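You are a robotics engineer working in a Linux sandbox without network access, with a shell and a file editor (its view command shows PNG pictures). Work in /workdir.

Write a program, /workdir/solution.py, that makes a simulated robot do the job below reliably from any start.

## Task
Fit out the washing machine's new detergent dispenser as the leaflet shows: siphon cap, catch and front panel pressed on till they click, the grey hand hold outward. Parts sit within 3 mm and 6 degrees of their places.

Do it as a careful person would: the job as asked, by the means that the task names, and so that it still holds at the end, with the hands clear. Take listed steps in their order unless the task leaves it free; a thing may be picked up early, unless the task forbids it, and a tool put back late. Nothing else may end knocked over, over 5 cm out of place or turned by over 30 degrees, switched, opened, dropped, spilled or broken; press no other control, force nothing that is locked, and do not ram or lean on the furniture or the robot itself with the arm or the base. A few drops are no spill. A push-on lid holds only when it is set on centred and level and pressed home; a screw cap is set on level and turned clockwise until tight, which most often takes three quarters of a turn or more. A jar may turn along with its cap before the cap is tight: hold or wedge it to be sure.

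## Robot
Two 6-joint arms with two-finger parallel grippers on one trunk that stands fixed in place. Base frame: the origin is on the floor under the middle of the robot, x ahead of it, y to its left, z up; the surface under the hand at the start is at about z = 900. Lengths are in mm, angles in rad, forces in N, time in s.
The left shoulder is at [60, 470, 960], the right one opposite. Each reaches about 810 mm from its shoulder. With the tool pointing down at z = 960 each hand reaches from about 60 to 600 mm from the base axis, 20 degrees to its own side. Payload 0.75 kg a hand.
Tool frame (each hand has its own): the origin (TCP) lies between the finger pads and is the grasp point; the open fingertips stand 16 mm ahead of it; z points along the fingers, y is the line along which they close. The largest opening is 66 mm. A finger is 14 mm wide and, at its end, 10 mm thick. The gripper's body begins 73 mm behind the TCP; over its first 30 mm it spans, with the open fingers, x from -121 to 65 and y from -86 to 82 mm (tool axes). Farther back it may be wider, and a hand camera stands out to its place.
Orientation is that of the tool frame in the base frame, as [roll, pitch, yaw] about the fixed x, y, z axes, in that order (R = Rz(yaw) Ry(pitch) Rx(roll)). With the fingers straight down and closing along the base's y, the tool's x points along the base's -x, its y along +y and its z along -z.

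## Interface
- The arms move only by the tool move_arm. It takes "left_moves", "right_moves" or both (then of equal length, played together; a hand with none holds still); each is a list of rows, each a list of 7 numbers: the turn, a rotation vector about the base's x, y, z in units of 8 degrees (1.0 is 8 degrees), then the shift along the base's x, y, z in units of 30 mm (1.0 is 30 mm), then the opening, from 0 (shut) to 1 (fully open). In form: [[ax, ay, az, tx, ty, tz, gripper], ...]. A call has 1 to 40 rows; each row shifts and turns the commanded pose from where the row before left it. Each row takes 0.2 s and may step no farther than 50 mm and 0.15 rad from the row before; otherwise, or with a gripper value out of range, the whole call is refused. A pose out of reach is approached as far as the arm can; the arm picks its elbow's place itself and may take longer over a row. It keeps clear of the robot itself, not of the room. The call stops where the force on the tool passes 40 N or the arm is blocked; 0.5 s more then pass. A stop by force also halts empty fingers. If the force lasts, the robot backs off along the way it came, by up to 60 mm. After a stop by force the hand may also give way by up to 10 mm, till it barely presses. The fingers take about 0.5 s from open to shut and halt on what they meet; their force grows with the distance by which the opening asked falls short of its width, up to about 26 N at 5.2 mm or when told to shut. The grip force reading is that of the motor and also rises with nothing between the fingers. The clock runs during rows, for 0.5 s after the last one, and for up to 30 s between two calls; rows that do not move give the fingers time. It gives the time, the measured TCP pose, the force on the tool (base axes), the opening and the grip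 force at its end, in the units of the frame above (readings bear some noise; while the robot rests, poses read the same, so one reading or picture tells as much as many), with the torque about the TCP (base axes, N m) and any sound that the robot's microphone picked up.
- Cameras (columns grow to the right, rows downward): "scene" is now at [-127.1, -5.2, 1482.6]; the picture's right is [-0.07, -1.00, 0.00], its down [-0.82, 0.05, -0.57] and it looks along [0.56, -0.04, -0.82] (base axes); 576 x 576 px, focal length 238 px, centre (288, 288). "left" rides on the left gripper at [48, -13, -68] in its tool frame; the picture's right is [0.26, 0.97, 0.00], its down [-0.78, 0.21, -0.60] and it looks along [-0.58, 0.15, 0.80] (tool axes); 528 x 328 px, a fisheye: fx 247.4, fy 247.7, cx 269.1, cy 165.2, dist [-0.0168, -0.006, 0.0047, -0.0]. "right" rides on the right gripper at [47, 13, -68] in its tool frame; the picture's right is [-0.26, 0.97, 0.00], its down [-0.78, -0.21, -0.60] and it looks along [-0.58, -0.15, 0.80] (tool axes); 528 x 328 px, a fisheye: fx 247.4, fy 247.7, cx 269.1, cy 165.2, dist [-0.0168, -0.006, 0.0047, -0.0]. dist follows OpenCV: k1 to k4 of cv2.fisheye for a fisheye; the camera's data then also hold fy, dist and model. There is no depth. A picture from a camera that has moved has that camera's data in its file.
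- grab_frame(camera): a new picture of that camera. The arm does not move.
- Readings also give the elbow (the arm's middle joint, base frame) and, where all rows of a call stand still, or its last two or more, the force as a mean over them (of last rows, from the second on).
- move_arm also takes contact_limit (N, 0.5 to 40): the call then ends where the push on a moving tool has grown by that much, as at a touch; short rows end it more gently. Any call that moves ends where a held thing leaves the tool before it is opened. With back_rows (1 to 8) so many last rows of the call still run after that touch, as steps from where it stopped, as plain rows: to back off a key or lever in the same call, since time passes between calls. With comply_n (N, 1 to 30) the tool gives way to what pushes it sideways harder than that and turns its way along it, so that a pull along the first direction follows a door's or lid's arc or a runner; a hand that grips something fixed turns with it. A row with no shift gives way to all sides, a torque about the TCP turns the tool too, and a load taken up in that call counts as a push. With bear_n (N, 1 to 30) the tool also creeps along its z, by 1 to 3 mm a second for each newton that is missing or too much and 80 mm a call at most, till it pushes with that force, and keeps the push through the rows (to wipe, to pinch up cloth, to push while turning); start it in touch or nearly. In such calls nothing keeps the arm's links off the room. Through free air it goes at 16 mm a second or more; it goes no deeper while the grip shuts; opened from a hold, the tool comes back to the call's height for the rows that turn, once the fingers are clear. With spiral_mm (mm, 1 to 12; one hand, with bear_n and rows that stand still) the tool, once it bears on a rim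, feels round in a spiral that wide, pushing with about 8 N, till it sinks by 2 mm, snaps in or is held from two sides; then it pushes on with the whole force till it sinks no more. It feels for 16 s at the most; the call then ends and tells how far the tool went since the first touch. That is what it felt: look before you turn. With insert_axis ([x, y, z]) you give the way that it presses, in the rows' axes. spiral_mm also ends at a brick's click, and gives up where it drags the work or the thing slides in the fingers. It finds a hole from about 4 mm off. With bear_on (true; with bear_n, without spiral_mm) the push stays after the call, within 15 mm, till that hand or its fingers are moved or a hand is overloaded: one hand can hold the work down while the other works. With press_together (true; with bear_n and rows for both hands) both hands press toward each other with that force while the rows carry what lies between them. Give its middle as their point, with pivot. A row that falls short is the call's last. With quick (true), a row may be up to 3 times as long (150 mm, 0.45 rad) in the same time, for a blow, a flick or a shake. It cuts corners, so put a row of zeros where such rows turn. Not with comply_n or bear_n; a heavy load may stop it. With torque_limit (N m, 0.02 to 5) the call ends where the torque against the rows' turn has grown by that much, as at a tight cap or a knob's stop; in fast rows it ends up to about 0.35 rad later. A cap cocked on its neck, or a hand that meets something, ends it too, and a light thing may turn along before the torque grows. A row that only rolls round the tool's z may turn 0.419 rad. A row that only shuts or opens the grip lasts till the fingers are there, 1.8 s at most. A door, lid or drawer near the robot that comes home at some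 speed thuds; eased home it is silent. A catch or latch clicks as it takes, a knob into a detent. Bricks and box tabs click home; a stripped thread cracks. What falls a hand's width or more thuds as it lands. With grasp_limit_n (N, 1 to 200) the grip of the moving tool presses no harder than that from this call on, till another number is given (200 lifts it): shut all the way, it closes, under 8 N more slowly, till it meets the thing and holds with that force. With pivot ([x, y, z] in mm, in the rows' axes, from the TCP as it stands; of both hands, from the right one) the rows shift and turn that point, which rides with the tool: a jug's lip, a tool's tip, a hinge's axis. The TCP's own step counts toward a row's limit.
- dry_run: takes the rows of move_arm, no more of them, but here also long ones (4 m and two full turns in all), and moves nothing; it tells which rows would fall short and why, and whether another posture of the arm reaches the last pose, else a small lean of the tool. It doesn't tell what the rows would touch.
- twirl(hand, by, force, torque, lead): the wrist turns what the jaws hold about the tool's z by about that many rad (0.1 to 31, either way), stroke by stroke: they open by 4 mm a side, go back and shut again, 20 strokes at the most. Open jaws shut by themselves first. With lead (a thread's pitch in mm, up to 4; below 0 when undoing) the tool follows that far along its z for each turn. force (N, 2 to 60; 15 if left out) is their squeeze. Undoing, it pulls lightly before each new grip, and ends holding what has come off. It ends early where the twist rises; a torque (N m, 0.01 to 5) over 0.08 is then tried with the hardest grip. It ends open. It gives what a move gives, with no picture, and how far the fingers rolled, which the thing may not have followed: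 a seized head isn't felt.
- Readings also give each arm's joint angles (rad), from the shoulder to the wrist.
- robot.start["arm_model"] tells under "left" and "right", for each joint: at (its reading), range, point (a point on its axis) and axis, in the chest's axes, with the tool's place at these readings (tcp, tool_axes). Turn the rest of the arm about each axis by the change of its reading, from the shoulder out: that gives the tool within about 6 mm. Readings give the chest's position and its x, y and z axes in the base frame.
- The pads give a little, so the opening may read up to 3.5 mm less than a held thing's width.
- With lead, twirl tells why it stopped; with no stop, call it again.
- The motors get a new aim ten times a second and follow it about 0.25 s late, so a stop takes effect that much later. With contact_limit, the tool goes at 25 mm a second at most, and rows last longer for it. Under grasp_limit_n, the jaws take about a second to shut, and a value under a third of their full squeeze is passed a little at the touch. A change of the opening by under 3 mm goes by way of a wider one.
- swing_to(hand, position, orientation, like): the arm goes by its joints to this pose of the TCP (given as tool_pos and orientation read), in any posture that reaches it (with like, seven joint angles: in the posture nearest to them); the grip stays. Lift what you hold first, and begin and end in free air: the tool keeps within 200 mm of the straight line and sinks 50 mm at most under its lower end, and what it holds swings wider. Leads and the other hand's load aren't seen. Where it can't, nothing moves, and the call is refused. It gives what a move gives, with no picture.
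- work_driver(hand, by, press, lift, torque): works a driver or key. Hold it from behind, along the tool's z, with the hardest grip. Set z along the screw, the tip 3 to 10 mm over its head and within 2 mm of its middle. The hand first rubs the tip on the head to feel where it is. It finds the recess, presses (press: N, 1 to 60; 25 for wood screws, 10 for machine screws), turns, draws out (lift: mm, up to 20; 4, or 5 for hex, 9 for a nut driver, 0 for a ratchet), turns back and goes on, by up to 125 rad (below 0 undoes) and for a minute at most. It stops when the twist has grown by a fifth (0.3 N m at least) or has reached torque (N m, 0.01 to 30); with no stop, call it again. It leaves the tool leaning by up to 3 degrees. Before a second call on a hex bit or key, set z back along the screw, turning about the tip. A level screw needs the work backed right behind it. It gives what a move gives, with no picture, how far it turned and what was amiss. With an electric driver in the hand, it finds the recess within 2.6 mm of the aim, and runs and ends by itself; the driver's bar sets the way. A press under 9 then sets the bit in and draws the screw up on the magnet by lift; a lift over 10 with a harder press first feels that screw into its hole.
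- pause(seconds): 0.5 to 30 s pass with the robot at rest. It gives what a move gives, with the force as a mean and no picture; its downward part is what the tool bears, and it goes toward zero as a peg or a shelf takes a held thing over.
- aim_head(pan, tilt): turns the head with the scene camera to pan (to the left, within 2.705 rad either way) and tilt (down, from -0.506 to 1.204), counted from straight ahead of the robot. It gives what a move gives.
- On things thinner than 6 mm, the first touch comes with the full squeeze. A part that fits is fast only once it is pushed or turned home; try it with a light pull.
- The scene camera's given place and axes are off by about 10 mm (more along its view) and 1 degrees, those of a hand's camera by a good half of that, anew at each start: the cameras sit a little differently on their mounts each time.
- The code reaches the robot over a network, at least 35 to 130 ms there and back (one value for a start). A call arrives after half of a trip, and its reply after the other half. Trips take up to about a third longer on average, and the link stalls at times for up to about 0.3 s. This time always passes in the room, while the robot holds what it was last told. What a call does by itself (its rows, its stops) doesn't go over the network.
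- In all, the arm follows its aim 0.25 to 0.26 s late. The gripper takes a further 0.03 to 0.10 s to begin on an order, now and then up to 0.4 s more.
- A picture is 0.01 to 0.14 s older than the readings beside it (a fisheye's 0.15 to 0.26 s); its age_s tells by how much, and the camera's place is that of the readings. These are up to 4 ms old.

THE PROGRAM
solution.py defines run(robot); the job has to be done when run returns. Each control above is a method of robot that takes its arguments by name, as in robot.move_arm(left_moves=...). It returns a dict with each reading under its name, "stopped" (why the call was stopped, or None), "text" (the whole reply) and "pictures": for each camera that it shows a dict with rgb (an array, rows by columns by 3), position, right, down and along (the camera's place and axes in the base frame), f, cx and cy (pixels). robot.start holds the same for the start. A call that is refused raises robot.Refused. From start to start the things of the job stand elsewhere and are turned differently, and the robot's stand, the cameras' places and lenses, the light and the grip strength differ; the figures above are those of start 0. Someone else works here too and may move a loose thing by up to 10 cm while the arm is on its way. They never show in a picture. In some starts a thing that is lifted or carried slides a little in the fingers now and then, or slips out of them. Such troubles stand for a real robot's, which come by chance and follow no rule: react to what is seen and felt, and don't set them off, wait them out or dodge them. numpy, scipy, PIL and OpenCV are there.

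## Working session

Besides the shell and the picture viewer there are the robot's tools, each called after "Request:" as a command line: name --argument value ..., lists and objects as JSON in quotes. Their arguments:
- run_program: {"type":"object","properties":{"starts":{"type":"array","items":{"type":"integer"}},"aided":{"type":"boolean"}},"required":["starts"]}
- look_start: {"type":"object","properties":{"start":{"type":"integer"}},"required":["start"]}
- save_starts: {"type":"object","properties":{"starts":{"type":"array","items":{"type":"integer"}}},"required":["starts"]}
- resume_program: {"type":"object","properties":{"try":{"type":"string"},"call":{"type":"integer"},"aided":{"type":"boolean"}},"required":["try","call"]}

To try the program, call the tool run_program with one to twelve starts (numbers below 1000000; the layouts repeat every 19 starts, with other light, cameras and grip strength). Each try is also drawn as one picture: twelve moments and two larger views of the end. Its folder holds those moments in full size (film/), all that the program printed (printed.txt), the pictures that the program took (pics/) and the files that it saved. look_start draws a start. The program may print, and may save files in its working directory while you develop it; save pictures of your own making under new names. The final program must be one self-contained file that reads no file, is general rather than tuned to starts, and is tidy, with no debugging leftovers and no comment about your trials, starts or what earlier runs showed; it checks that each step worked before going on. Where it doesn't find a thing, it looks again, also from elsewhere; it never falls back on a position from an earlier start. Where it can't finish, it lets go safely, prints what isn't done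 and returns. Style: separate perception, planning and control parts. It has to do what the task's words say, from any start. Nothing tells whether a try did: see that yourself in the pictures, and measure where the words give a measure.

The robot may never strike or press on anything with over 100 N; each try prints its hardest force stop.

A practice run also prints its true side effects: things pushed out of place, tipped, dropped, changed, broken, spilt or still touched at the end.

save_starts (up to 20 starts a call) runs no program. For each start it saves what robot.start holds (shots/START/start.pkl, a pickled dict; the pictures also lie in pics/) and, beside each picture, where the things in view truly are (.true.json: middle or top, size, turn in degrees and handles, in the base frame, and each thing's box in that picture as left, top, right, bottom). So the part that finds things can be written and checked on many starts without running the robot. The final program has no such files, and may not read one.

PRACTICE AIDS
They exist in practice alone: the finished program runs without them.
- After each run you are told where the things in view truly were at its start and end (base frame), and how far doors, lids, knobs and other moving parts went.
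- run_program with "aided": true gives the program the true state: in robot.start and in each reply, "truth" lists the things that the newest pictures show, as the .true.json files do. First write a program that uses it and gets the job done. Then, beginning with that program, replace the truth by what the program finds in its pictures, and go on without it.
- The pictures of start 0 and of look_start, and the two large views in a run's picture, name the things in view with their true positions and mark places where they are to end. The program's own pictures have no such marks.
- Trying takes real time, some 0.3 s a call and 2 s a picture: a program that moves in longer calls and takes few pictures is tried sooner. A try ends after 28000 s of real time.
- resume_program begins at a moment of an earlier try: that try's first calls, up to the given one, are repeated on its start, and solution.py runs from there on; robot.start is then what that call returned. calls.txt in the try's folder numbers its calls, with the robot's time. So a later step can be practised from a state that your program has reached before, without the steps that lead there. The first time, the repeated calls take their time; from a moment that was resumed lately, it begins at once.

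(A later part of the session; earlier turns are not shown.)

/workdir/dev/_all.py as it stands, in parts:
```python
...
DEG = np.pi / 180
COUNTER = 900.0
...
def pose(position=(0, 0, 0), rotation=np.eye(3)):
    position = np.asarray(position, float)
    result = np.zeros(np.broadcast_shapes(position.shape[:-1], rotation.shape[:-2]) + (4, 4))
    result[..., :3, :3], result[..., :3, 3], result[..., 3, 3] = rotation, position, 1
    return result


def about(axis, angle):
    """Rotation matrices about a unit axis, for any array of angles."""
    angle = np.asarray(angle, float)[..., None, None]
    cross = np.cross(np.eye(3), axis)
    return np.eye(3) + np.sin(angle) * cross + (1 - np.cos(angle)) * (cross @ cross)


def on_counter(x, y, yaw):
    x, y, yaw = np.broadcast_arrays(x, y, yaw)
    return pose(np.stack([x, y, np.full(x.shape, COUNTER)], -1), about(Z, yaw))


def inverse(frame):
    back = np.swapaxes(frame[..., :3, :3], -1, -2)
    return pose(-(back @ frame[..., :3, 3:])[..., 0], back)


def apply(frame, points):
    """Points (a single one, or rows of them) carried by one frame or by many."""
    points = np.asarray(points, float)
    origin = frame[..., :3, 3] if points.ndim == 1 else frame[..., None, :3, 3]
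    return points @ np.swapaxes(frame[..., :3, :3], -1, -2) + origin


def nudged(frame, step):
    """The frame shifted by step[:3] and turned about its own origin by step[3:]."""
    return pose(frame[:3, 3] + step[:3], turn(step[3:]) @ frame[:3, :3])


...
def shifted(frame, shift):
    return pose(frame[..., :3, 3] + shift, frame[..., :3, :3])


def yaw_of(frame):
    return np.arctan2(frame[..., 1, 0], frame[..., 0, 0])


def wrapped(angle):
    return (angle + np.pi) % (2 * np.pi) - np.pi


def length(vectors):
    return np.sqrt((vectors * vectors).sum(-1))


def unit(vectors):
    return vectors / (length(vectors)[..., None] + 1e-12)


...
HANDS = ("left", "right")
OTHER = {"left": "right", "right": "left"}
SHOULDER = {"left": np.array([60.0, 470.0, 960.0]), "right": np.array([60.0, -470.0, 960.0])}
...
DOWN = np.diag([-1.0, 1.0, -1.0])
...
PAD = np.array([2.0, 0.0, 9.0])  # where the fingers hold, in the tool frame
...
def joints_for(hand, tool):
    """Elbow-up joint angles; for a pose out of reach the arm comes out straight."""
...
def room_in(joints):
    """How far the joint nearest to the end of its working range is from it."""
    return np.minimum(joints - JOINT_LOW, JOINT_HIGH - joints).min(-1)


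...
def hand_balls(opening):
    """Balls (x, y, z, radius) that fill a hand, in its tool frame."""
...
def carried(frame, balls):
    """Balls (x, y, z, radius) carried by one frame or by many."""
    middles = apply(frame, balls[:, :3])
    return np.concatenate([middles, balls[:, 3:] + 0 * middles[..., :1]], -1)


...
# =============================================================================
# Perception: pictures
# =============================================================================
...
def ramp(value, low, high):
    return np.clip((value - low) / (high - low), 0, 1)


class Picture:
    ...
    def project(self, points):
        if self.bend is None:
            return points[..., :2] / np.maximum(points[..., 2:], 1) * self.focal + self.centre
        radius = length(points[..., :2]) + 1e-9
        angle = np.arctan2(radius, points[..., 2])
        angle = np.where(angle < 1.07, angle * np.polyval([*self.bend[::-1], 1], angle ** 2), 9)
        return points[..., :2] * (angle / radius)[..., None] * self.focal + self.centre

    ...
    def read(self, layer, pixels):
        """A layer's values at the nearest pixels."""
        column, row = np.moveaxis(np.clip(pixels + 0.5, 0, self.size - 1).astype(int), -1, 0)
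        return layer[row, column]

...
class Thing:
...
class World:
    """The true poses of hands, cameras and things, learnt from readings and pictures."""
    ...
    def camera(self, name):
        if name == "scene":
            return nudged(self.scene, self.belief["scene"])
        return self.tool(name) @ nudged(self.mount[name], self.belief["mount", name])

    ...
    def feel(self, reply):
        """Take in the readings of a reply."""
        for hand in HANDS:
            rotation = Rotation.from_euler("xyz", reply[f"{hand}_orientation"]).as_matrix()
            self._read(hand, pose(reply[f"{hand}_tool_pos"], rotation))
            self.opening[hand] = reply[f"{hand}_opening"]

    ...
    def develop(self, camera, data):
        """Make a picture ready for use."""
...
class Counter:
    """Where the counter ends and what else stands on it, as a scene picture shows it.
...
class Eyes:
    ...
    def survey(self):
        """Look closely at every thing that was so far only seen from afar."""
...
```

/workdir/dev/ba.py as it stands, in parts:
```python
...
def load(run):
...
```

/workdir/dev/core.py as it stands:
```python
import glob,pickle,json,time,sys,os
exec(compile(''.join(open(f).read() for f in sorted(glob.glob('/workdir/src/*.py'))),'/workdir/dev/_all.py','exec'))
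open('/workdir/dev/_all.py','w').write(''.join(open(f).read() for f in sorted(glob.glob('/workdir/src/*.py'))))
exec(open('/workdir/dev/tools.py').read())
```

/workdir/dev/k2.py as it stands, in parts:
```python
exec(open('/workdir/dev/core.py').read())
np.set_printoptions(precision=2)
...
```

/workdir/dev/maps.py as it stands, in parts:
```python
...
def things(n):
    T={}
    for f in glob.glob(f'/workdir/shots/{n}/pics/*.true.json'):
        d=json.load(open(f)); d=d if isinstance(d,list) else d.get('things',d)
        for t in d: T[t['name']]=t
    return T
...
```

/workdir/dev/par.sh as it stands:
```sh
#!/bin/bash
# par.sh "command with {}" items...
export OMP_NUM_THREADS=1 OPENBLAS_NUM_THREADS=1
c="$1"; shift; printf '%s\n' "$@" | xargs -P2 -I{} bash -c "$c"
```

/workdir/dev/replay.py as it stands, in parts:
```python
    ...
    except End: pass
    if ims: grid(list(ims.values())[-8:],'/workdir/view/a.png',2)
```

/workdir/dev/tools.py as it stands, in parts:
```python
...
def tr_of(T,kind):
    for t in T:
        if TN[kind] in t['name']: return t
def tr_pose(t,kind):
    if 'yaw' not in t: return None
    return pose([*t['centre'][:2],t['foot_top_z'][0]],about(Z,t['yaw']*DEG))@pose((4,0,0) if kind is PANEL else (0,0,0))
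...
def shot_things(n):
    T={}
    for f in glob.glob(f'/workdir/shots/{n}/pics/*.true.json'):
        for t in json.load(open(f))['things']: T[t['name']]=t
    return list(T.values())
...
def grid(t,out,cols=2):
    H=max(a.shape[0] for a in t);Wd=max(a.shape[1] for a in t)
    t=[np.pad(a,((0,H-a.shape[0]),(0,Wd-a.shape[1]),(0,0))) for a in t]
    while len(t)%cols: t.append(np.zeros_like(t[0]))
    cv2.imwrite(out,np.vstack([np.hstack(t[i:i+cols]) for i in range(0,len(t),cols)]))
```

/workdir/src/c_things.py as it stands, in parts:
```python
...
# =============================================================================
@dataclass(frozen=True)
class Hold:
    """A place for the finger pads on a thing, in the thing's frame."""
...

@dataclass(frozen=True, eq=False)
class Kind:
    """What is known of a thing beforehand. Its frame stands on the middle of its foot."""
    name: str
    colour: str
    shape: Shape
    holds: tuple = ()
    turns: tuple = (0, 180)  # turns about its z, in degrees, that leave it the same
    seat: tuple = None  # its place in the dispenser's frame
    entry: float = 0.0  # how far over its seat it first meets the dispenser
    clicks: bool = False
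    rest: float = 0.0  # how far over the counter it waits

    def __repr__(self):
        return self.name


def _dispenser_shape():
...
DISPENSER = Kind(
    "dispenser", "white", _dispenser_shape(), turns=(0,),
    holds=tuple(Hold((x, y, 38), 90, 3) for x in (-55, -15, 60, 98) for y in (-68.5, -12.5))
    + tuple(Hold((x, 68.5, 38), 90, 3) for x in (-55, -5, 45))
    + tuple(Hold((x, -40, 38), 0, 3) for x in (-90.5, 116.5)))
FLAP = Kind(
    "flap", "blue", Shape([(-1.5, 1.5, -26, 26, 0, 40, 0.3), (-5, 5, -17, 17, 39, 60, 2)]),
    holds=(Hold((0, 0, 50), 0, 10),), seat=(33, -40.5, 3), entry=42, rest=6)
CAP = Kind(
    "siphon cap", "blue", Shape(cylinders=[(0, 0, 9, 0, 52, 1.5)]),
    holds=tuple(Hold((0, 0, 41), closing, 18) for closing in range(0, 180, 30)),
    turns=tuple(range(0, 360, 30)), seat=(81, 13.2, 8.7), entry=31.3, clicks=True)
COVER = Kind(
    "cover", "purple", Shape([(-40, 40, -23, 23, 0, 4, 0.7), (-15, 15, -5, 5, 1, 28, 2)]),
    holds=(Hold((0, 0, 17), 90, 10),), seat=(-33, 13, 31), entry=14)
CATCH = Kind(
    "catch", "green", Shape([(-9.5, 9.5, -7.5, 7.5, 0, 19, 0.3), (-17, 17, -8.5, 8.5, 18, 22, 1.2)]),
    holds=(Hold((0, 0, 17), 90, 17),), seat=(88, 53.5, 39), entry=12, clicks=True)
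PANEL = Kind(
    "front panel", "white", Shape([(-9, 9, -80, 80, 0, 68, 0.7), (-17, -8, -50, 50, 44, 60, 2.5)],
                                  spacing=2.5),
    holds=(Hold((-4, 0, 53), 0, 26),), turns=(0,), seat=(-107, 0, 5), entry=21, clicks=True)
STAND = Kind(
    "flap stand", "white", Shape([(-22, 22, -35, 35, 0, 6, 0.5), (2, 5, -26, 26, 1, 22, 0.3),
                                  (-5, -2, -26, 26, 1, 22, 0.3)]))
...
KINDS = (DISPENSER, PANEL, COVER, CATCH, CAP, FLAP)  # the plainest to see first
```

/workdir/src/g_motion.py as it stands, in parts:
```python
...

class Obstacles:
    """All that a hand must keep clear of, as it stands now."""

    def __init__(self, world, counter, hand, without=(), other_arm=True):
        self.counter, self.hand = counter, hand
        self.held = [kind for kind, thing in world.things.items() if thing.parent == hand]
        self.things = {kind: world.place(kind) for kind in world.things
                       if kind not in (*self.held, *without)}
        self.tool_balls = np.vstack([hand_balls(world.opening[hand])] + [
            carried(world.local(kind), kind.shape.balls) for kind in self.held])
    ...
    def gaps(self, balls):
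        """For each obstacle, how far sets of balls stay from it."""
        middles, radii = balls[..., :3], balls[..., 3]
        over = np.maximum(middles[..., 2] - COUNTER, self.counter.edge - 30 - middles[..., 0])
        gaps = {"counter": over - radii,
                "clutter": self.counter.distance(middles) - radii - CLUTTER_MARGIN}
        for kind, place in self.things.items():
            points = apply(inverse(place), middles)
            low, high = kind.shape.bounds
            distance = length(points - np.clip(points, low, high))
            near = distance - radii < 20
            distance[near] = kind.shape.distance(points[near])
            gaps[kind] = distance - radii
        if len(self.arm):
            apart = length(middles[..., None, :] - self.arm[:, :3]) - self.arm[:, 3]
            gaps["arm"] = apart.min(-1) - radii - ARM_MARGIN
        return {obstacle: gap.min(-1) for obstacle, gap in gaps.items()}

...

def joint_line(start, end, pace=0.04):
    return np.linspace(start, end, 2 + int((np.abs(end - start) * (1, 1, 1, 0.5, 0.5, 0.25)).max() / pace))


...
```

```bash
cd /workdir && python3 - <<'E'
import re
s=open('src/c_things.py').read()
a=s.index('@dataclass(frozen=True)\nclass Hold'); b=s.index('@dataclass(frozen=True, eq=False)\nclass Kind')
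s=s[:a]+s[b:]
s=s.replace("    holds: tuple = ()\n","    holds: tuple = ()  # places for the pads: x, y, z and the way they close, in degrees from x\n    width: float = 0.0  # between the pads\n")
s=s.replace("""    "dispenser", "white", _dispenser_shape(), turns=(0,),
    holds=tuple(Hold((x, y, 38), 90, 3) for x in (-55, -15, 60, 98) for y in (-68.5, -12.5))
    + tuple(Hold((x, 68.5, 38), 90, 3) for x in (-55, -5, 45))
    + tuple(Hold((x, -40, 38), 0, 3) for x in (-90.5, 116.5)))""",
"""    "dispenser", "white", _dispenser_shape(), turns=(0,), width=3,
    holds=(*((x, y, 38, 90) for x in (-55, -15, 60, 98) for y in (-68.5, -12.5)),
           *((x, 68.5, 38, 90) for x in (-55, -5, 45)), (-90.5, -40, 38, 0), (116.5, -40, 38, 0)))""")
s=s.replace("holds=(Hold((0, 0, 50), 0, 10),),","holds=((0, 0, 50, 0),), width=10,")
s=s.replace("holds=tuple(Hold((0, 0, 41), closing, 18) for closing in range(0, 180, 30)),\n    turns=tuple(range(0, 360, 30)), seat","holds=((0, 0, 41, 0),), width=18, turns=tuple(range(0, 360, 30)),\n    seat")
s=s.replace("holds=(Hold((0, 0, 17), 90, 10),),","holds=((0, 0, 17, 90),), width=10,")
s=s.replace("holds=(Hold((0, 0, 17), 90, 17),),","holds=((0, 0, 17, 90),), width=17,")
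s=s.replace("holds=(Hold((-4, 0, 53), 0, 26),),","holds=((-4, 0, 53, 0),), width=26,")
open('src/c_things.py','w').write(s)

s=open('src/g_motion.py').read()
s=s.replace('''class Obstacles:
''','''def gaps_to(kind, place, balls):
    """How far each ball stays from a thing at a place."""
    points, radii = apply(inverse(place), balls[..., :3]), balls[..., 3]
    distance = length(points - np.clip(points, *kind.shape.bounds))
    near = distance - radii < 20
    distance[near] = kind.shape.distance(points[near])
    return distance - radii


class Obstacles:
''')
s=s.replace('''        for kind, place in self.things.items():
            points = apply(inverse(place), middles)
            low, high = kind.shape.bounds
            distance = length(points - np.clip(points, low, high))
            near = distance - radii < 20
            distance[near] = kind.shape.distance(points[near])
            gaps[kind] = distance - radii
''','''        gaps.update({kind: gaps_to(kind, place, balls) for kind, place in self.things.items()})
''')
s=s.replace('''def joint_line(''','''def overhead(hand, tool, rise):
    """Joint angles with the tool so much higher, and nearer to the shoulder if it must be."""
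    inward = unit((SHOULDER[hand] - tool[:3, 3]) * (1, 1, 0))
    joints = joints_for(hand, shifted(tool, rise * Z + np.arange(0, 120, 10)[:, None] * inward))
    return joints[np.argmax(joints[:, 2] > min(0.9, joints_for(hand, tool)[2]) - 0.05)]


def joint_line(''')
open('src/g_motion.py','w').write(s)
E
cat > src/h_task.py <<'E'
# =============================================================================
# Planning: grips and moves
# =============================================================================
# The dispenser stands where only one hand reaches it, and most parts where only the other
# does. So it is drawn along the counter to a bench: a place where the parts can be fitted.
# Parts that are in the way, or that can't be taken as they must be held, are set down
# elsewhere first. Costs are counted in such extra moves.
LEANS = np.array([0, 12, -12, 24, -24, 36, -36, 48, -48]) * DEG
HOVER = 32.0  # a hand comes straight down from this far over a grip
SLACK, RELEASE = 20.0, 10.0  # how much wider than a thing the fingers open, before and after
TOUCH_MARGIN, DRAG_MARGIN, ELBOW_ROOM = 5.0, 15.0, 40.0
UNREACHED = 6.0


@dataclass
class Move:
    """A hand takes a thing and brings it to a goal."""
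    kind: Kind
    hand: str
    grip: np.ndarray  # the tool's pose in the thing's frame
    goal: np.ndarray  # the thing's pose on the counter, or in the dispenser's frame if it fits
    fits: bool = False


@functools.cache
def grips_on(kind):
    """Tool poses in a thing's frame, by grip and by its like turns, and a cost for each grip."""
    tools, costs = [], []
    flips = (0,) if 180 in kind.turns else (0, 180)
    for (*point, closing), flip, lean in itertools.product(kind.holds, flips, LEANS):
        rotation = about(Z, (closing - 90 + flip) * DEG) @ about(Y, lean) @ DOWN
        tools.append(pose(rotation=about(Z, np.array(kind.turns) * DEG))
                     @ pose(point - rotation @ PAD, rotation))
        costs.append(0.3 * lean ** 2 + (kind is DISPENSER) * 0.002 * np.hypot(*point[:2]))
    return np.array(tools), np.array(costs)[:, None]


def strain(hand, tools, rise=HOVER):
    """The cost of working at tool poses and rise over them: high with the arm stretched."""
    joints = joints_for(hand, np.stack([tools, shifted(tools, rise * Z)]))
    room, elbow = room_in(joints).min(0), joints[..., 2].min(0)
    return np.where(room > 0.08, (0.62 / elbow) ** 5 + 0.01 / (room + 0.01), np.inf)


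def grip_costs(kind, hand, places, rise=HOVER):
    """The cost of each grip and turn on a thing at each of some places."""
    tools, costs = grips_on(kind)
    total = np.full((len(places), *tools.shape[:2]), np.inf)
    near = length(places[:, :3, 3] - SHOULDER[hand]) < 700 + kind.shape.radius
    total[near] = costs + strain(hand, places[near, None, None] @ tools, rise)
    return total


@functools.cache
def seat_hindrance(kind):
    """Infinite for the grips and turns with which a part can't be left in its seat."""
    balls = carried(pose(kind.seat) @ grips_on(kind)[0], hand_balls(kind.width + RELEASE))
    gaps = [gaps_to(DISPENSER, pose(), balls), balls[..., 2] - balls[..., 3] - 10]
    gaps += [gaps_to(part, pose(part.seat), balls) for part in PARTS[:PARTS.index(kind) + 1]]
    return np.where(np.min(gaps, axis=(0, -1)) > 2, 0, np.inf)


def places_on_counter(kind, edge, depth, ys, yaws):
    """A grid of places where a thing stands safely behind the counter's edge."""
    places = on_counter(*np.meshgrid(edge + np.arange(45, depth, 25), ys, np.array(yaws) * DEG))
    places = places.reshape(-1, 4, 4)
    return places[apply(places, kind.shape.corners)[..., 0].min(1) > edge + 12]


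def slide(start, ends, count=13):
    """The poses on the way from a place on the counter to one or many others."""
    share = np.linspace(0, 1, count)
    x, y = (start[i, 3] + (ends[..., i, 3, None] - start[i, 3]) * share for i in (0, 1))
    return on_counter(x, y, yaw_of(start) + wrapped(yaw_of(ends) - yaw_of(start))[..., None] * share)


def floor_gap(kind, places, points):
    """How far the nearest of some points stays from a thing's footprint at each place."""
    local = apply(inverse(places), points)[..., :2]
    return length(local - np.clip(local, *kind.shape.bounds[:, :2])).min(-1)


def footprint(kind, places):
    """Points all round a thing's footprint at one place or many."""
    low, high = kind.shape.bounds[:, :2]
    xs, ys = (np.linspace(a, b, 2 + int((b - a) / 25)) for a, b in zip(low, high))
    ring = [(x, y, 5) for x in xs for y in ys if x in xs[[0, -1]] or y in ys[[0, -1]]]
    return apply(places, ring)


class Planner:
    """Chooses the next move from where everything stands now."""

    def __init__(self, world, edge):
        self.world, self.edge = world, edge
        self.benches = places_on_counter(DISPENSER, edge, 200, range(-360, 300, 30), range(0, 360, 15))
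        self.bench_seats = {(kind, hand): self.seat_costs(kind, hand, self.benches).min(-1)
                            for kind in PARTS for hand in HANDS}
        self.spots = {}

    @staticmethod
    def seat_costs(kind, hand, benches):
        costs = grip_costs(kind, hand, benches @ pose(kind.seat), kind.entry + 15)
        return 2 * costs + seat_hindrance(kind)

    def next_move(self, counter, parts):
        """A move toward fitting these parts in turn, or None if there is none."""
        self.parts = parts
        self.obstacles = {hand: Obstacles(self.world, counter, hand, other_arm=False)
                          for hand in HANDS}
        self.takes = {(kind, hand): self._take_costs(kind, hand)
                      for kind in (DISPENSER, *parts) for hand in HANDS}
        moves = (self._first_move(bench, drag) for bench, drag in self._best_benches())
        return next((move for move in itertools.islice(moves, 30) if move), None)

    # ---- Taking
    def _hindrance(self, kind, hand, tools, opening, without=()):
        """What other things cost a hand at these tool poses, and how near each comes."""
        gaps = self.obstacles[hand].gaps(carried(tools, hand_balls(opening)))
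        gaps = {other: gap for other, gap in gaps.items() if other not in without}
        cost = 0
        for other, gap in gaps.items():
            if other is kind or other == "counter":
                cost += np.where(gap < 2, np.inf, 0)
            else:
                cost += np.where(gap < TOUCH_MARGIN, 1.5 if other in self.parts else np.inf,
                                 0.3 * ramp(-gap, -20, -TOUCH_MARGIN))
        return cost, gaps

    def _take_costs(self, kind, hand):
        place = self.world.place(kind)
        costs = grip_costs(kind, hand, place[None])[0]
        reached = np.isfinite(costs)
        costs[reached] += self._hindrance(kind, hand, place @ grips_on(kind)[0][reached],
                                          kind.width + SLACK)[0]
        return costs

    def _unless_blocked(self, move, keep_free, bench, waiting):
        """The move itself, or one that clears away a part that the hand would touch."""
        kind, tool = move.kind, self.world.place(move.kind) @ move.grip
        gaps = self._hindrance(kind, move.hand, tool, kind.width + SLACK, (kind,))[1]
        blockers = [other for other in self.parts if gaps.get(other, np.inf) < TOUCH_MARGIN]
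        if not blockers:
            return move
        hand = carried(tool, hand_balls(kind.width + SLACK))[:, :3]
        keep_free = np.vstack([keep_free, hand[hand[:, 2] < COUNTER + 110]])
        return self._set_aside(blockers[0], keep_free, bench, (*waiting, kind))

    # ---- The bench
    def _outlook(self, kind, benches, seats):
        """What it will cost to fit a part at each bench, given the costs at its seat."""
        takes = {hand: self.takes[kind, hand].min(-1) for hand in HANDS}
        seat = apply(benches, kind.seat)
        options = [UNREACHED + length(seat - self.world.place(kind)[:3, 3]) / 200]
        for hand in HANDS:
            options += [(takes[hand] + seats[hand]).min(-1),
                        1.2 + takes[hand].min() + seats[hand].min(-1),
                        2.5 + takes[OTHER[hand]].min() + seats[hand].min(-1)]
        return np.min(options, axis=0)

    def _best_benches(self):
        """Benches with the drag that leads there (None: it stands there), the cheapest first."""
        here = self.world.place(DISPENSER)
        stay = sum(self._outlook(kind, here[None], {
            hand: self.seat_costs(kind, hand, here[None]).min(-1) for hand in HANDS})[0]
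            for kind in self.parts)
        costs = sum(self._outlook(kind, self.benches, {
            hand: self.bench_seats[kind, hand] for hand in HANDS}) for kind in self.parts)
        costs += 0.8 + 0.001 * length(self.benches[:, :3, 3] - here[:3, 3])
        costs += 0.15 * np.abs(wrapped(yaw_of(self.benches) - yaw_of(here)))
        for kind, gap in self._swept(self.benches).items():
            costs += np.where(gap < 0, 1.1 if kind in self.parts else np.inf,
                              0.3 * ramp(-gap, -20, 0))
        checked = [(stay, here, None)]
        for index in np.argsort(costs):
            while checked and checked[0][0] <= costs[index]:
                yield checked.pop(0)[1:]
            if costs[index] == np.inf:
                return
            cost, drag = self._drag(self.benches[index])
            if drag:
                checked.append((costs[index] + cost, drag.goal, drag))
                checked.sort(key=lambda option: option[0])

    def _swept(self, benches):
        """The room to spare between each obstacle and the dispenser on its way to benches."""
        obstacles, ways = self.obstacles["left"], slide(self.world.place(DISPENSER), benches)
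        ring = footprint(DISPENSER, ways)
        gaps = {kind: floor_gap(DISPENSER, ways, footprint(kind, obstacles.things[kind]))
                for kind in (STAND, *self.parts) if kind in obstacles.things}
        gaps["clutter"] = obstacles.counter.distance(ring).min(-1)
        gaps["edge"] = ring[..., 0].min(-1) - self.edge + 25
        margins = np.linspace(0, 4 * DRAG_MARGIN, ways.shape[-3])
        return {obstacle: (gap - np.minimum(np.maximum(gap[..., :1] - 3, margins),
                                            DRAG_MARGIN))[..., 1:].min(-1)
                for obstacle, gap in gaps.items()}

    def _drag(self, bench):
        """The cost of the best grip for drawing the dispenser to a bench, and that move."""
        best, grips = (np.inf, None), grips_on(DISPENSER)[0][:, 0]
        way = slide(self.world.place(DISPENSER), bench, 7)
        for hand in HANDS:
            costs = self.takes[DISPENSER, hand][:, 0].copy()
            usable = np.isfinite(costs)
            costs[usable] += strain(hand, bench @ grips[usable])
            for index in np.argsort(costs)[:6]:
                if costs[index] >= best[0]:
                    break
                tools = way @ grips[index]
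                cost = costs[index] + strain(hand, tools[1:-1], 0).max() / 2 + self._hindrance(
                    None, hand, tools, DISPENSER.width + SLACK, (DISPENSER, *PARTS))[0].max()
                if cost < best[0] and np.abs(np.diff(joints_for(hand, tools)[:, 5])).max() < 2:
                    best = cost, Move(DISPENSER, hand, grips[index], bench)
        return best

    def _first_move(self, bench, drag):
        way = slide(self.world.place(DISPENSER), bench)
        keep_free = footprint(DISPENSER, way).reshape(-1, 3)
        if drag is None:
            return self._toward_seat(self.parts[0], keep_free, bench)
        blockers = [kind for kind, gap in self._swept(bench).items() if gap < 0]
        if not blockers:
            return self._unless_blocked(drag, keep_free, bench, ())
        moves = (self._set_aside(kind, keep_free, bench) for kind in blockers)
        return next((move for move in moves if move), None)

    # ---- The parts
    def _toward_seat(self, kind, keep_free, bench):
        """Fit a part, or else set it down where it can be taken as its seat needs."""
        best, grips = (np.inf, None), grips_on(kind)[0]
        for hand in HANDS:
            seats, takes = self.seat_costs(kind, hand, bench[None])[0], self.takes[kind, hand]
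            seats += self._hindrance(None, hand, bench @ pose(kind.seat) @ grips,
                                     kind.width + RELEASE, (DISPENSER, STAND, *PARTS))[0]
            costs = takes[:, :, None] + seats[:, None]
            grip, taken, left = np.unravel_index(costs.argmin(), costs.shape)
            if costs.min() < best[0]:
                goal = pose(kind.seat) @ grips[grip, left] @ inverse(grips[grip, taken])
                best = costs.min(), Move(kind, hand, grips[grip, taken], goal, fits=True)
        if best[0] > 1.5:
            move = self._set_aside(kind, keep_free, bench, under=best[0] - 1.2)
            if move:
                return move
        return best[1] and self._unless_blocked(best[1], keep_free, bench, ())

    def _spots(self, kind):
        """Places to set a part down, and the cost of each hand's grips there."""
        if kind not in self.spots:
            spots = places_on_counter(kind, self.edge, 280, range(-780, 400, 30),
                                      range(0, 360 // len(kind.turns), 30))
            self.spots[kind] = spots, {hand: grip_costs(kind, hand, spots) for hand in HANDS}
        return self.spots[kind]

    def _set_aside(self, kind, keep_free, bench, waiting=(), under=np.inf):
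        """A move of a part to a free place from which it is cheap to fit, or None."""
        if kind in waiting:
            return None
        (spots, grip_cost), grips = self._spots(kind), grips_on(kind)[0]
        obstacles = self.obstacles["left"]
        later = np.min([(grip_cost[hand].min(-1)
                         + self.seat_costs(kind, hand, bench[None]).min(-1)).min(-1)
                        for hand in HANDS], axis=0)
        taken = np.vstack([keep_free] + [footprint(other, place) for other, place
                                         in obstacles.things.items() if other is not kind])
        room = np.minimum(floor_gap(kind, spots, taken),
                          obstacles.counter.distance(footprint(kind, spots)).min(-1))
        room[floor_gap(DISPENSER, bench, spots[:, None, :3, 3]) < 1] = 0
        costs = np.minimum(later, UNREACHED) + np.where(room < 25, np.inf, ramp(-room, -ELBOW_ROOM, -25))
        costs += 0.001 * length(spots[:, :3, 3] - obstacles.things[kind][:3, 3])
        costs = np.array([costs[:, None] + self.takes[kind, hand].min(-1) + grip_cost[hand].min(-1)
                          for hand in HANDS])
        for index in np.argsort(costs, axis=None)[:200]:
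            side, spot, grip = np.unravel_index(index, costs.shape)
            if not costs[side, spot, grip] < under:
                break
            hand = HANDS[side]
            tool = spots[spot] @ grips[grip, grip_cost[hand][spot, grip].argmin()]
            if self._hindrance(None, hand, tool, kind.width + SLACK, (kind,))[0] < 1:
                held = grips[grip, self.takes[kind, hand][grip].argmin()]
                move = Move(kind, hand, held, tool @ inverse(held))
                return self._unless_blocked(move, keep_free, bench, waiting)
        return None


E
cat > dev/p1.py <<'E'
"""offline planner test on true layouts (+ clutter of the surveys where there is one)"""
exec(open('/workdir/dev/core.py').read())
EDGE={5:360,13:360,9:310,11:310}
class FW:
    def __init__(s,n):
        T=shot_things(n); s.places={k:tr_pose(tr_of(T,k),k) for k in (*KINDS,STAND) if tr_of(T,k)}
        if STAND not in s.places: p=s.places[FLAP]; s.places[STAND]=on_counter(*p[:2,3],yaw_of(p))
        s.things={k:Thing(None,p) for k,p in s.places.items()}; s.opening=dict.fromkeys(HANDS,66); s.T=T
    def place(s,k): t=s.things[k]; return t.anchor if t.parent is None else s.place(t.parent)@t.anchor
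def counter_for(n,T):
    C=Counter.__new__(Counter); f=f'/workdir/runs/007_start{n}/survey.pkl'
    if os.path.exists(f): C.__dict__.update(pickle.load(open(f,'rb'))[2]); return C
    C.edge=EDGE.get(n,260)+5; axes=[np.arange(l,h,C.PACE) for l,h in zip(C.LOW,C.HIGH)]; cells=np.stack(np.meshgrid(*axes,indexing='ij'),-1); free=np.ones(cells.shape[:3],bool)
    for t in T:
        if 'size' in t and ('leaflet' in t['name'] or 'bottle' in t['name']):
            l=apply(inverse(pose(t['centre'],about(Z,t['yaw']*DEG))),cells); free&=~(np.abs(l)<np.array(t['size'])/2+5).all(-1)
    C.room=distance_transform_edt(free,C.PACE)-5; return C
def lean(m): return round(np.degrees(np.arccos(-m.grip[2,2])))
def draw(W,C,moves):
    sc=0.42; im=np.full((int(520*sc),int(1400*sc),3),255,np.uint8); px=lambda p:(int((600-p[1])*sc),int((760-p[0])*sc))
    for i,j in np.argwhere(C.room[:,:,0]<0): cv2.circle(im,px(C.LOW[:2]+10*np.array([i,j])),2,(200,200,200),-1)
    cv2.line(im,px((C.edge,700)),px((C.edge,-900)),(0,0,0))
    col={DISPENSER:(0,0,0),PANEL:(0,0,255),COVER:(200,0,200),CATCH:(0,160,0),CAP:(255,0,0),FLAP:(255,100,0),STAND:(0,0,0)}
    def box(k,p,w): cv2.polylines(im,[np.array([px(q) for q in apply(p,k.shape.corners[[0,2,6,4]])])],True,col[k],w,cv2.LINE_AA); k is DISPENSER and cv2.circle(im,px(apply(p,(-107,0,0))),3,(0,0,255),-1)
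    for k,p in W.places.items(): box(k,p,1)
    for m in moves:
        if m and not m.fits: box(m.kind,m.goal,2)
    return im
ims=[]
for n in map(int,sys.argv[1:]):
    W=FW(n); C=counter_for(n,W.T); t=time.time(); P=Planner(W,C.edge); parts=list(PARTS); out=[f'{time.time()-t:.0f}s']; moves=[]
    for step in range(14):
        if not parts: break
        t=time.time(); m=P.next_move(C,parts); t=time.time()-t; moves.append(m)
        if m is None: out.append('NONE'); break
        q0=joints_for(m.hand,W.place(m.kind)@m.grip)[2]
        W.things[m.kind]=Thing(DISPENSER if m.fits else None,m.goal); q1=joints_for(m.hand,W.place(m.kind)@m.grip)[2]
        out.append(f"{m.hand[0].upper()}{'' if m.fits else '>'}{m.kind.name[:3]} {lean(m)}° {q0:.1f}/{q1:.1f}"+(f' {t:.0f}s' if t>3 else ''))
        if m.fits: parts.remove(m.kind)
    print(n,' | '.join(out),flush=True); im=draw(W,C,moves); cv2.putText(im,str(n),(5,20),0,0.6,(0,0,255),2); cv2.imwrite(f'/workdir/view/plan{n}.png',im)
E
time dev/par.sh "python3 dev/p1.py {}" 0 18
```

```text
0 2s | R>fla 24° 2.2/1.3 | Lfla 36° 1.4/1.4 | R>sip 12° 1.3/1.2 | R>sip 12° 1.2/1.2 | R>sip 12° 1.2/1.2 | R>sip 12° 1.2/1.2 | R>sip 12° 1.2/1.2 | R>sip 12° 1.2/1.2 | R>sip 12° 1.2/1.2 | R>sip 12° 1.2/1.2 | R>sip 12° 1.2/1.2 | R>sip 12° 1.2/1.2 | R>sip 12° 1.2/1.2 | R>sip 12° 1.2/1.2
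18 2s | L>dis 12° 1.7/1.2 | R>fla 12° 1.5/1.5 | R>fla 12° 1.5/1.5 | R>fla 12° 1.5/1.5 | R>fla 12° 1.5/1.5 | R>fla 12° 1.5/1.5 | R>fla 12° 1.5/1.5 | R>fla 12° 1.5/1.5 | R>fla 12° 1.5/1.5 | R>fla 12° 1.5/1.5 | R>fla 12° 1.5/1.5 | R>fla 12° 1.5/1.5 | R>fla 12° 1.5/1.5 | R>fla 12° 1.5/1.5
real	0m14.375s
user	0m21.046s
sys	0m2.472s
```

```bash
cd /workdir && cat > dev/p2.py <<'E'
sys_argv=__import__('sys').argv; n=int(sys_argv[1]); del sys_argv[1:]
exec(open('/workdir/dev/p1.py').read())
for k in PARTS: print(k,np.isfinite(seat_hindrance(k)).sum(1))
W=FW(n); C=counter_for(n,W.T); P=Planner(W,C.edge); m=P.next_move(C,list(PARTS))
for k in PARTS: print(k,[P.takes[k,h].min(-1) for h in HANDS])
for i,(b,d) in zip(range(5),P._best_benches()):
    print(b[:2,3],yaw_of(b)/DEG,d and d.hand,[P._outlook(k,b[None],{h:P.seat_costs(k,h,b[None]).min(-1) for h in HANDS})[0].round(2) for k in PARTS])
E
python3 dev/p2.py 18
```

```text
flap [2 2 2 2 2 2 2 2 2]
siphon cap [ 6  8  6  8  8 10 10  8 10]
cover [2 2 2 2 2 2 2 1 1]
catch [2 2 2 2 2 2 2 1 2]
front panel [1 1 1 1 1 1 1 1 1 1 1 1 1 1 1 1 1 1]
flap [array([inf, inf, inf, inf, inf, inf, inf, inf, inf]), array([0.06, 0.08, 0.04, 0.09, 0.08, 0.15, 0.15, 0.26, 0.26])]
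siphon cap [array([inf, inf, inf, inf, inf, inf, inf, inf, inf]), array([0.14, 0.07, 0.06, 0.09, 0.08, 0.15, 0.15, 0.26, 0.24])]
cover [array([inf, inf, inf, inf, inf, inf, inf, inf, inf]), array([0.04, 0.07, 0.04, 0.13, 0.08, 0.2 , 0.2 ,  inf,  inf])]
catch [array([inf, inf, inf, inf, inf, inf, inf, inf, inf]), array([0.21, 0.22, 0.22, 0.27, 0.25, 0.32, 0.32,  inf, 0.39])]
front panel [array([inf, inf, inf, inf, inf, inf, inf, inf, inf, inf, inf, inf, inf, inf, inf, inf, inf, inf]), array([ inf,  inf, 0.74,  inf, 0.16,  inf, 0.16,  inf, 0.24,  inf, 0.56,  inf, 0.15,  inf, 0.16,  inf,  inf,  inf])]
[483.85 120.  ] -59.99999999999999 left [np.float64(1.03), np.float64(1.73), np.float64(2.67), np.float64(3.28), np.float64(2.72)]
[508.85 120.  ] -105.0 left [np.float64(2.75), np.float64(0.89), np.float64(3.19), np.float64(1.48), np.float64(2.82)]
[458.85 150.  ] -45.000000000000014 left [np.float64(1.14), np.float64(2.9), np.float64(2.62), np.float64(3.05), np.float64(2.69)]
[508.85  90.  ] -105.0 left [np.float64(2.83), np.float64(0.73), np.float64(3.33), np.float64(1.08), np.float64(2.84)]
[508.85  90.  ] -59.99999999999999 left [np.float64(0.92), np.float64(1.5), np.float64(2.74), np.float64(3.57), np.float64(2.76)]
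```

```bash
cd /workdir && cat >> dev/p2.py <<'E'
O=np.array([P._outlook(k,P.benches,{h:P.bench_seats[k,h] for h in HANDS}) for k in PARTS]); G=P._swept(P.benches); print(len(P.benches),C.edge)
for i in np.argsort(O.sum(0))[[0,10,50,100,150,200,250,300]]:
    b=P.benches[i]; print(b[:2,3],round(yaw_of(b)/DEG),O[:,i],{str(k)[:4]:round(g[i]) for k,g in G.items()},P._drag(b)[0])
E
python3 dev/p2.py 18 | tail -9
```

```text
1672 313.8474576271186
[ 408.85 -360.  ] 90 [0.11 0.12 0.07 0.25 0.31] {'flap': -15, 'siph': -15, 'cove': -15, 'catc': -15, 'fron': -15, 'clut': -20, 'edge': -3} inf
[ 458.85 -360.  ] 105 [0.12 0.12 0.08 0.25 0.31] {'flap': -15, 'siph': -15, 'cove': -15, 'catc': -15, 'fron': -15, 'clut': -20, 'edge': 25} inf
[ 458.85 -330.  ] 60 [0.14 0.15 0.08 0.29 0.29] {'flap': -15, 'siph': -15, 'cove': -15, 'catc': -15, 'fron': -15, 'clut': -20, 'edge': 22} inf
[ 508.85 -360.  ] 150 [0.13 0.12 0.12 0.25 0.42] {'flap': -15, 'siph': -15, 'cove': -15, 'catc': -15, 'fron': -15, 'clut': -20, 'edge': 41} inf
[ 458.85 -180.  ] 120 [0.26 0.16 0.14 0.29 0.32] {'flap': -15, 'siph': -15, 'cove': 19, 'catc': -15, 'fron': -15, 'clut': -20, 'edge': 26} inf
[ 508.85 -330.  ] 165 [0.14 0.12 0.13 0.25 0.65] {'flap': -15, 'siph': -15, 'cove': -15, 'catc': -15, 'fron': -15, 'clut': -20, 'edge': 34} inf
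[ 483.85 -270.  ] 15 [0.28 0.28 0.1  0.46 0.3 ] {'flap': -15, 'siph': -15, 'cove': -15, 'catc': -15, 'fron': -15, 'clut': -20, 'edge': 34} inf
[ 508.85 -180.  ] 150 [0.3  0.15 0.32 0.28 0.52] {'flap': 8, 'siph': -15, 'cove': 55, 'catc': -15, 'fron': -15, 'clut': -20, 'edge': 41} inf
```

View /workdir/view/plan18.png

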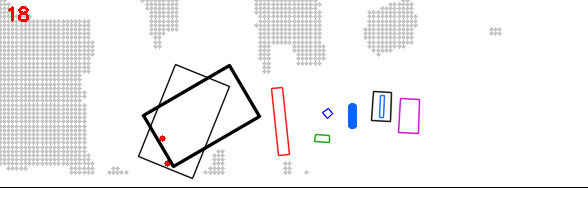

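```bash
cd /workdir && cat > dev/c1.py <<'E'
exec(open('/workdir/dev/core.py').read())
ims=[]
for n in sys.argv[1:]:
    L=pickle.load(open(f'/workdir/runs/007_start{n}/log.pkl','rb')); mean,places,C,T=pickle.load(open(f'/workdir/runs/007_start{n}/survey.pkl','rb'))
    d=dict(L[4][2]['pictures']['scene']); d['rgb']=cv2.imdecode(d['rgb'],1); st=dict(L[0][2]); st['pictures']={c:{**p,'rgb':cv2.imdecode(p['rgb'],1)} for c,p in st['pictures'].items()}
    W=World(st); W.feel(L[3][2]); pic=W.develop('scene',d); W.belief.mean[:]=mean
    for k in (*KINDS,STAND):
        if k.name in places: W.things[k]=Thing(None,nudged(places[k.name],-W.belief[k]))
    C=Counter(W,pic); im=np.ascontiguousarray(d['rgb'][:,:,::-1]); sc=2; im=cv2.resize(im,None,fx=sc,fy=sc,interpolation=cv2.INTER_CUBIC)
    for lv,col in((0,(0,255,0)),(12,(0,0,255))):
        P=np.c_[C.LOW[:2]+10*np.argwhere(C.room[:,:,lv]<0)]; P=np.c_[P,np.full(len(P),900)]
        for u in pic.project(apply(inverse(W.camera('scene')),P)): cv2.circle(im,(int(u[0]*sc),int(u[1]*sc)),1,col,-1)
    im=im[190*sc:345*sc,130*sc:530*sc].copy(); cv2.putText(im,f'{n} {C.edge:.0f}',(4,300),0,.7,(0,255,255),2); ims.append(im)
grid(ims,'/workdir/view/a.png',2)
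E
python3 dev/c1.py 0 1 2 5 7 9 10 11 13 14 17 18
```

```text
(no output)
```

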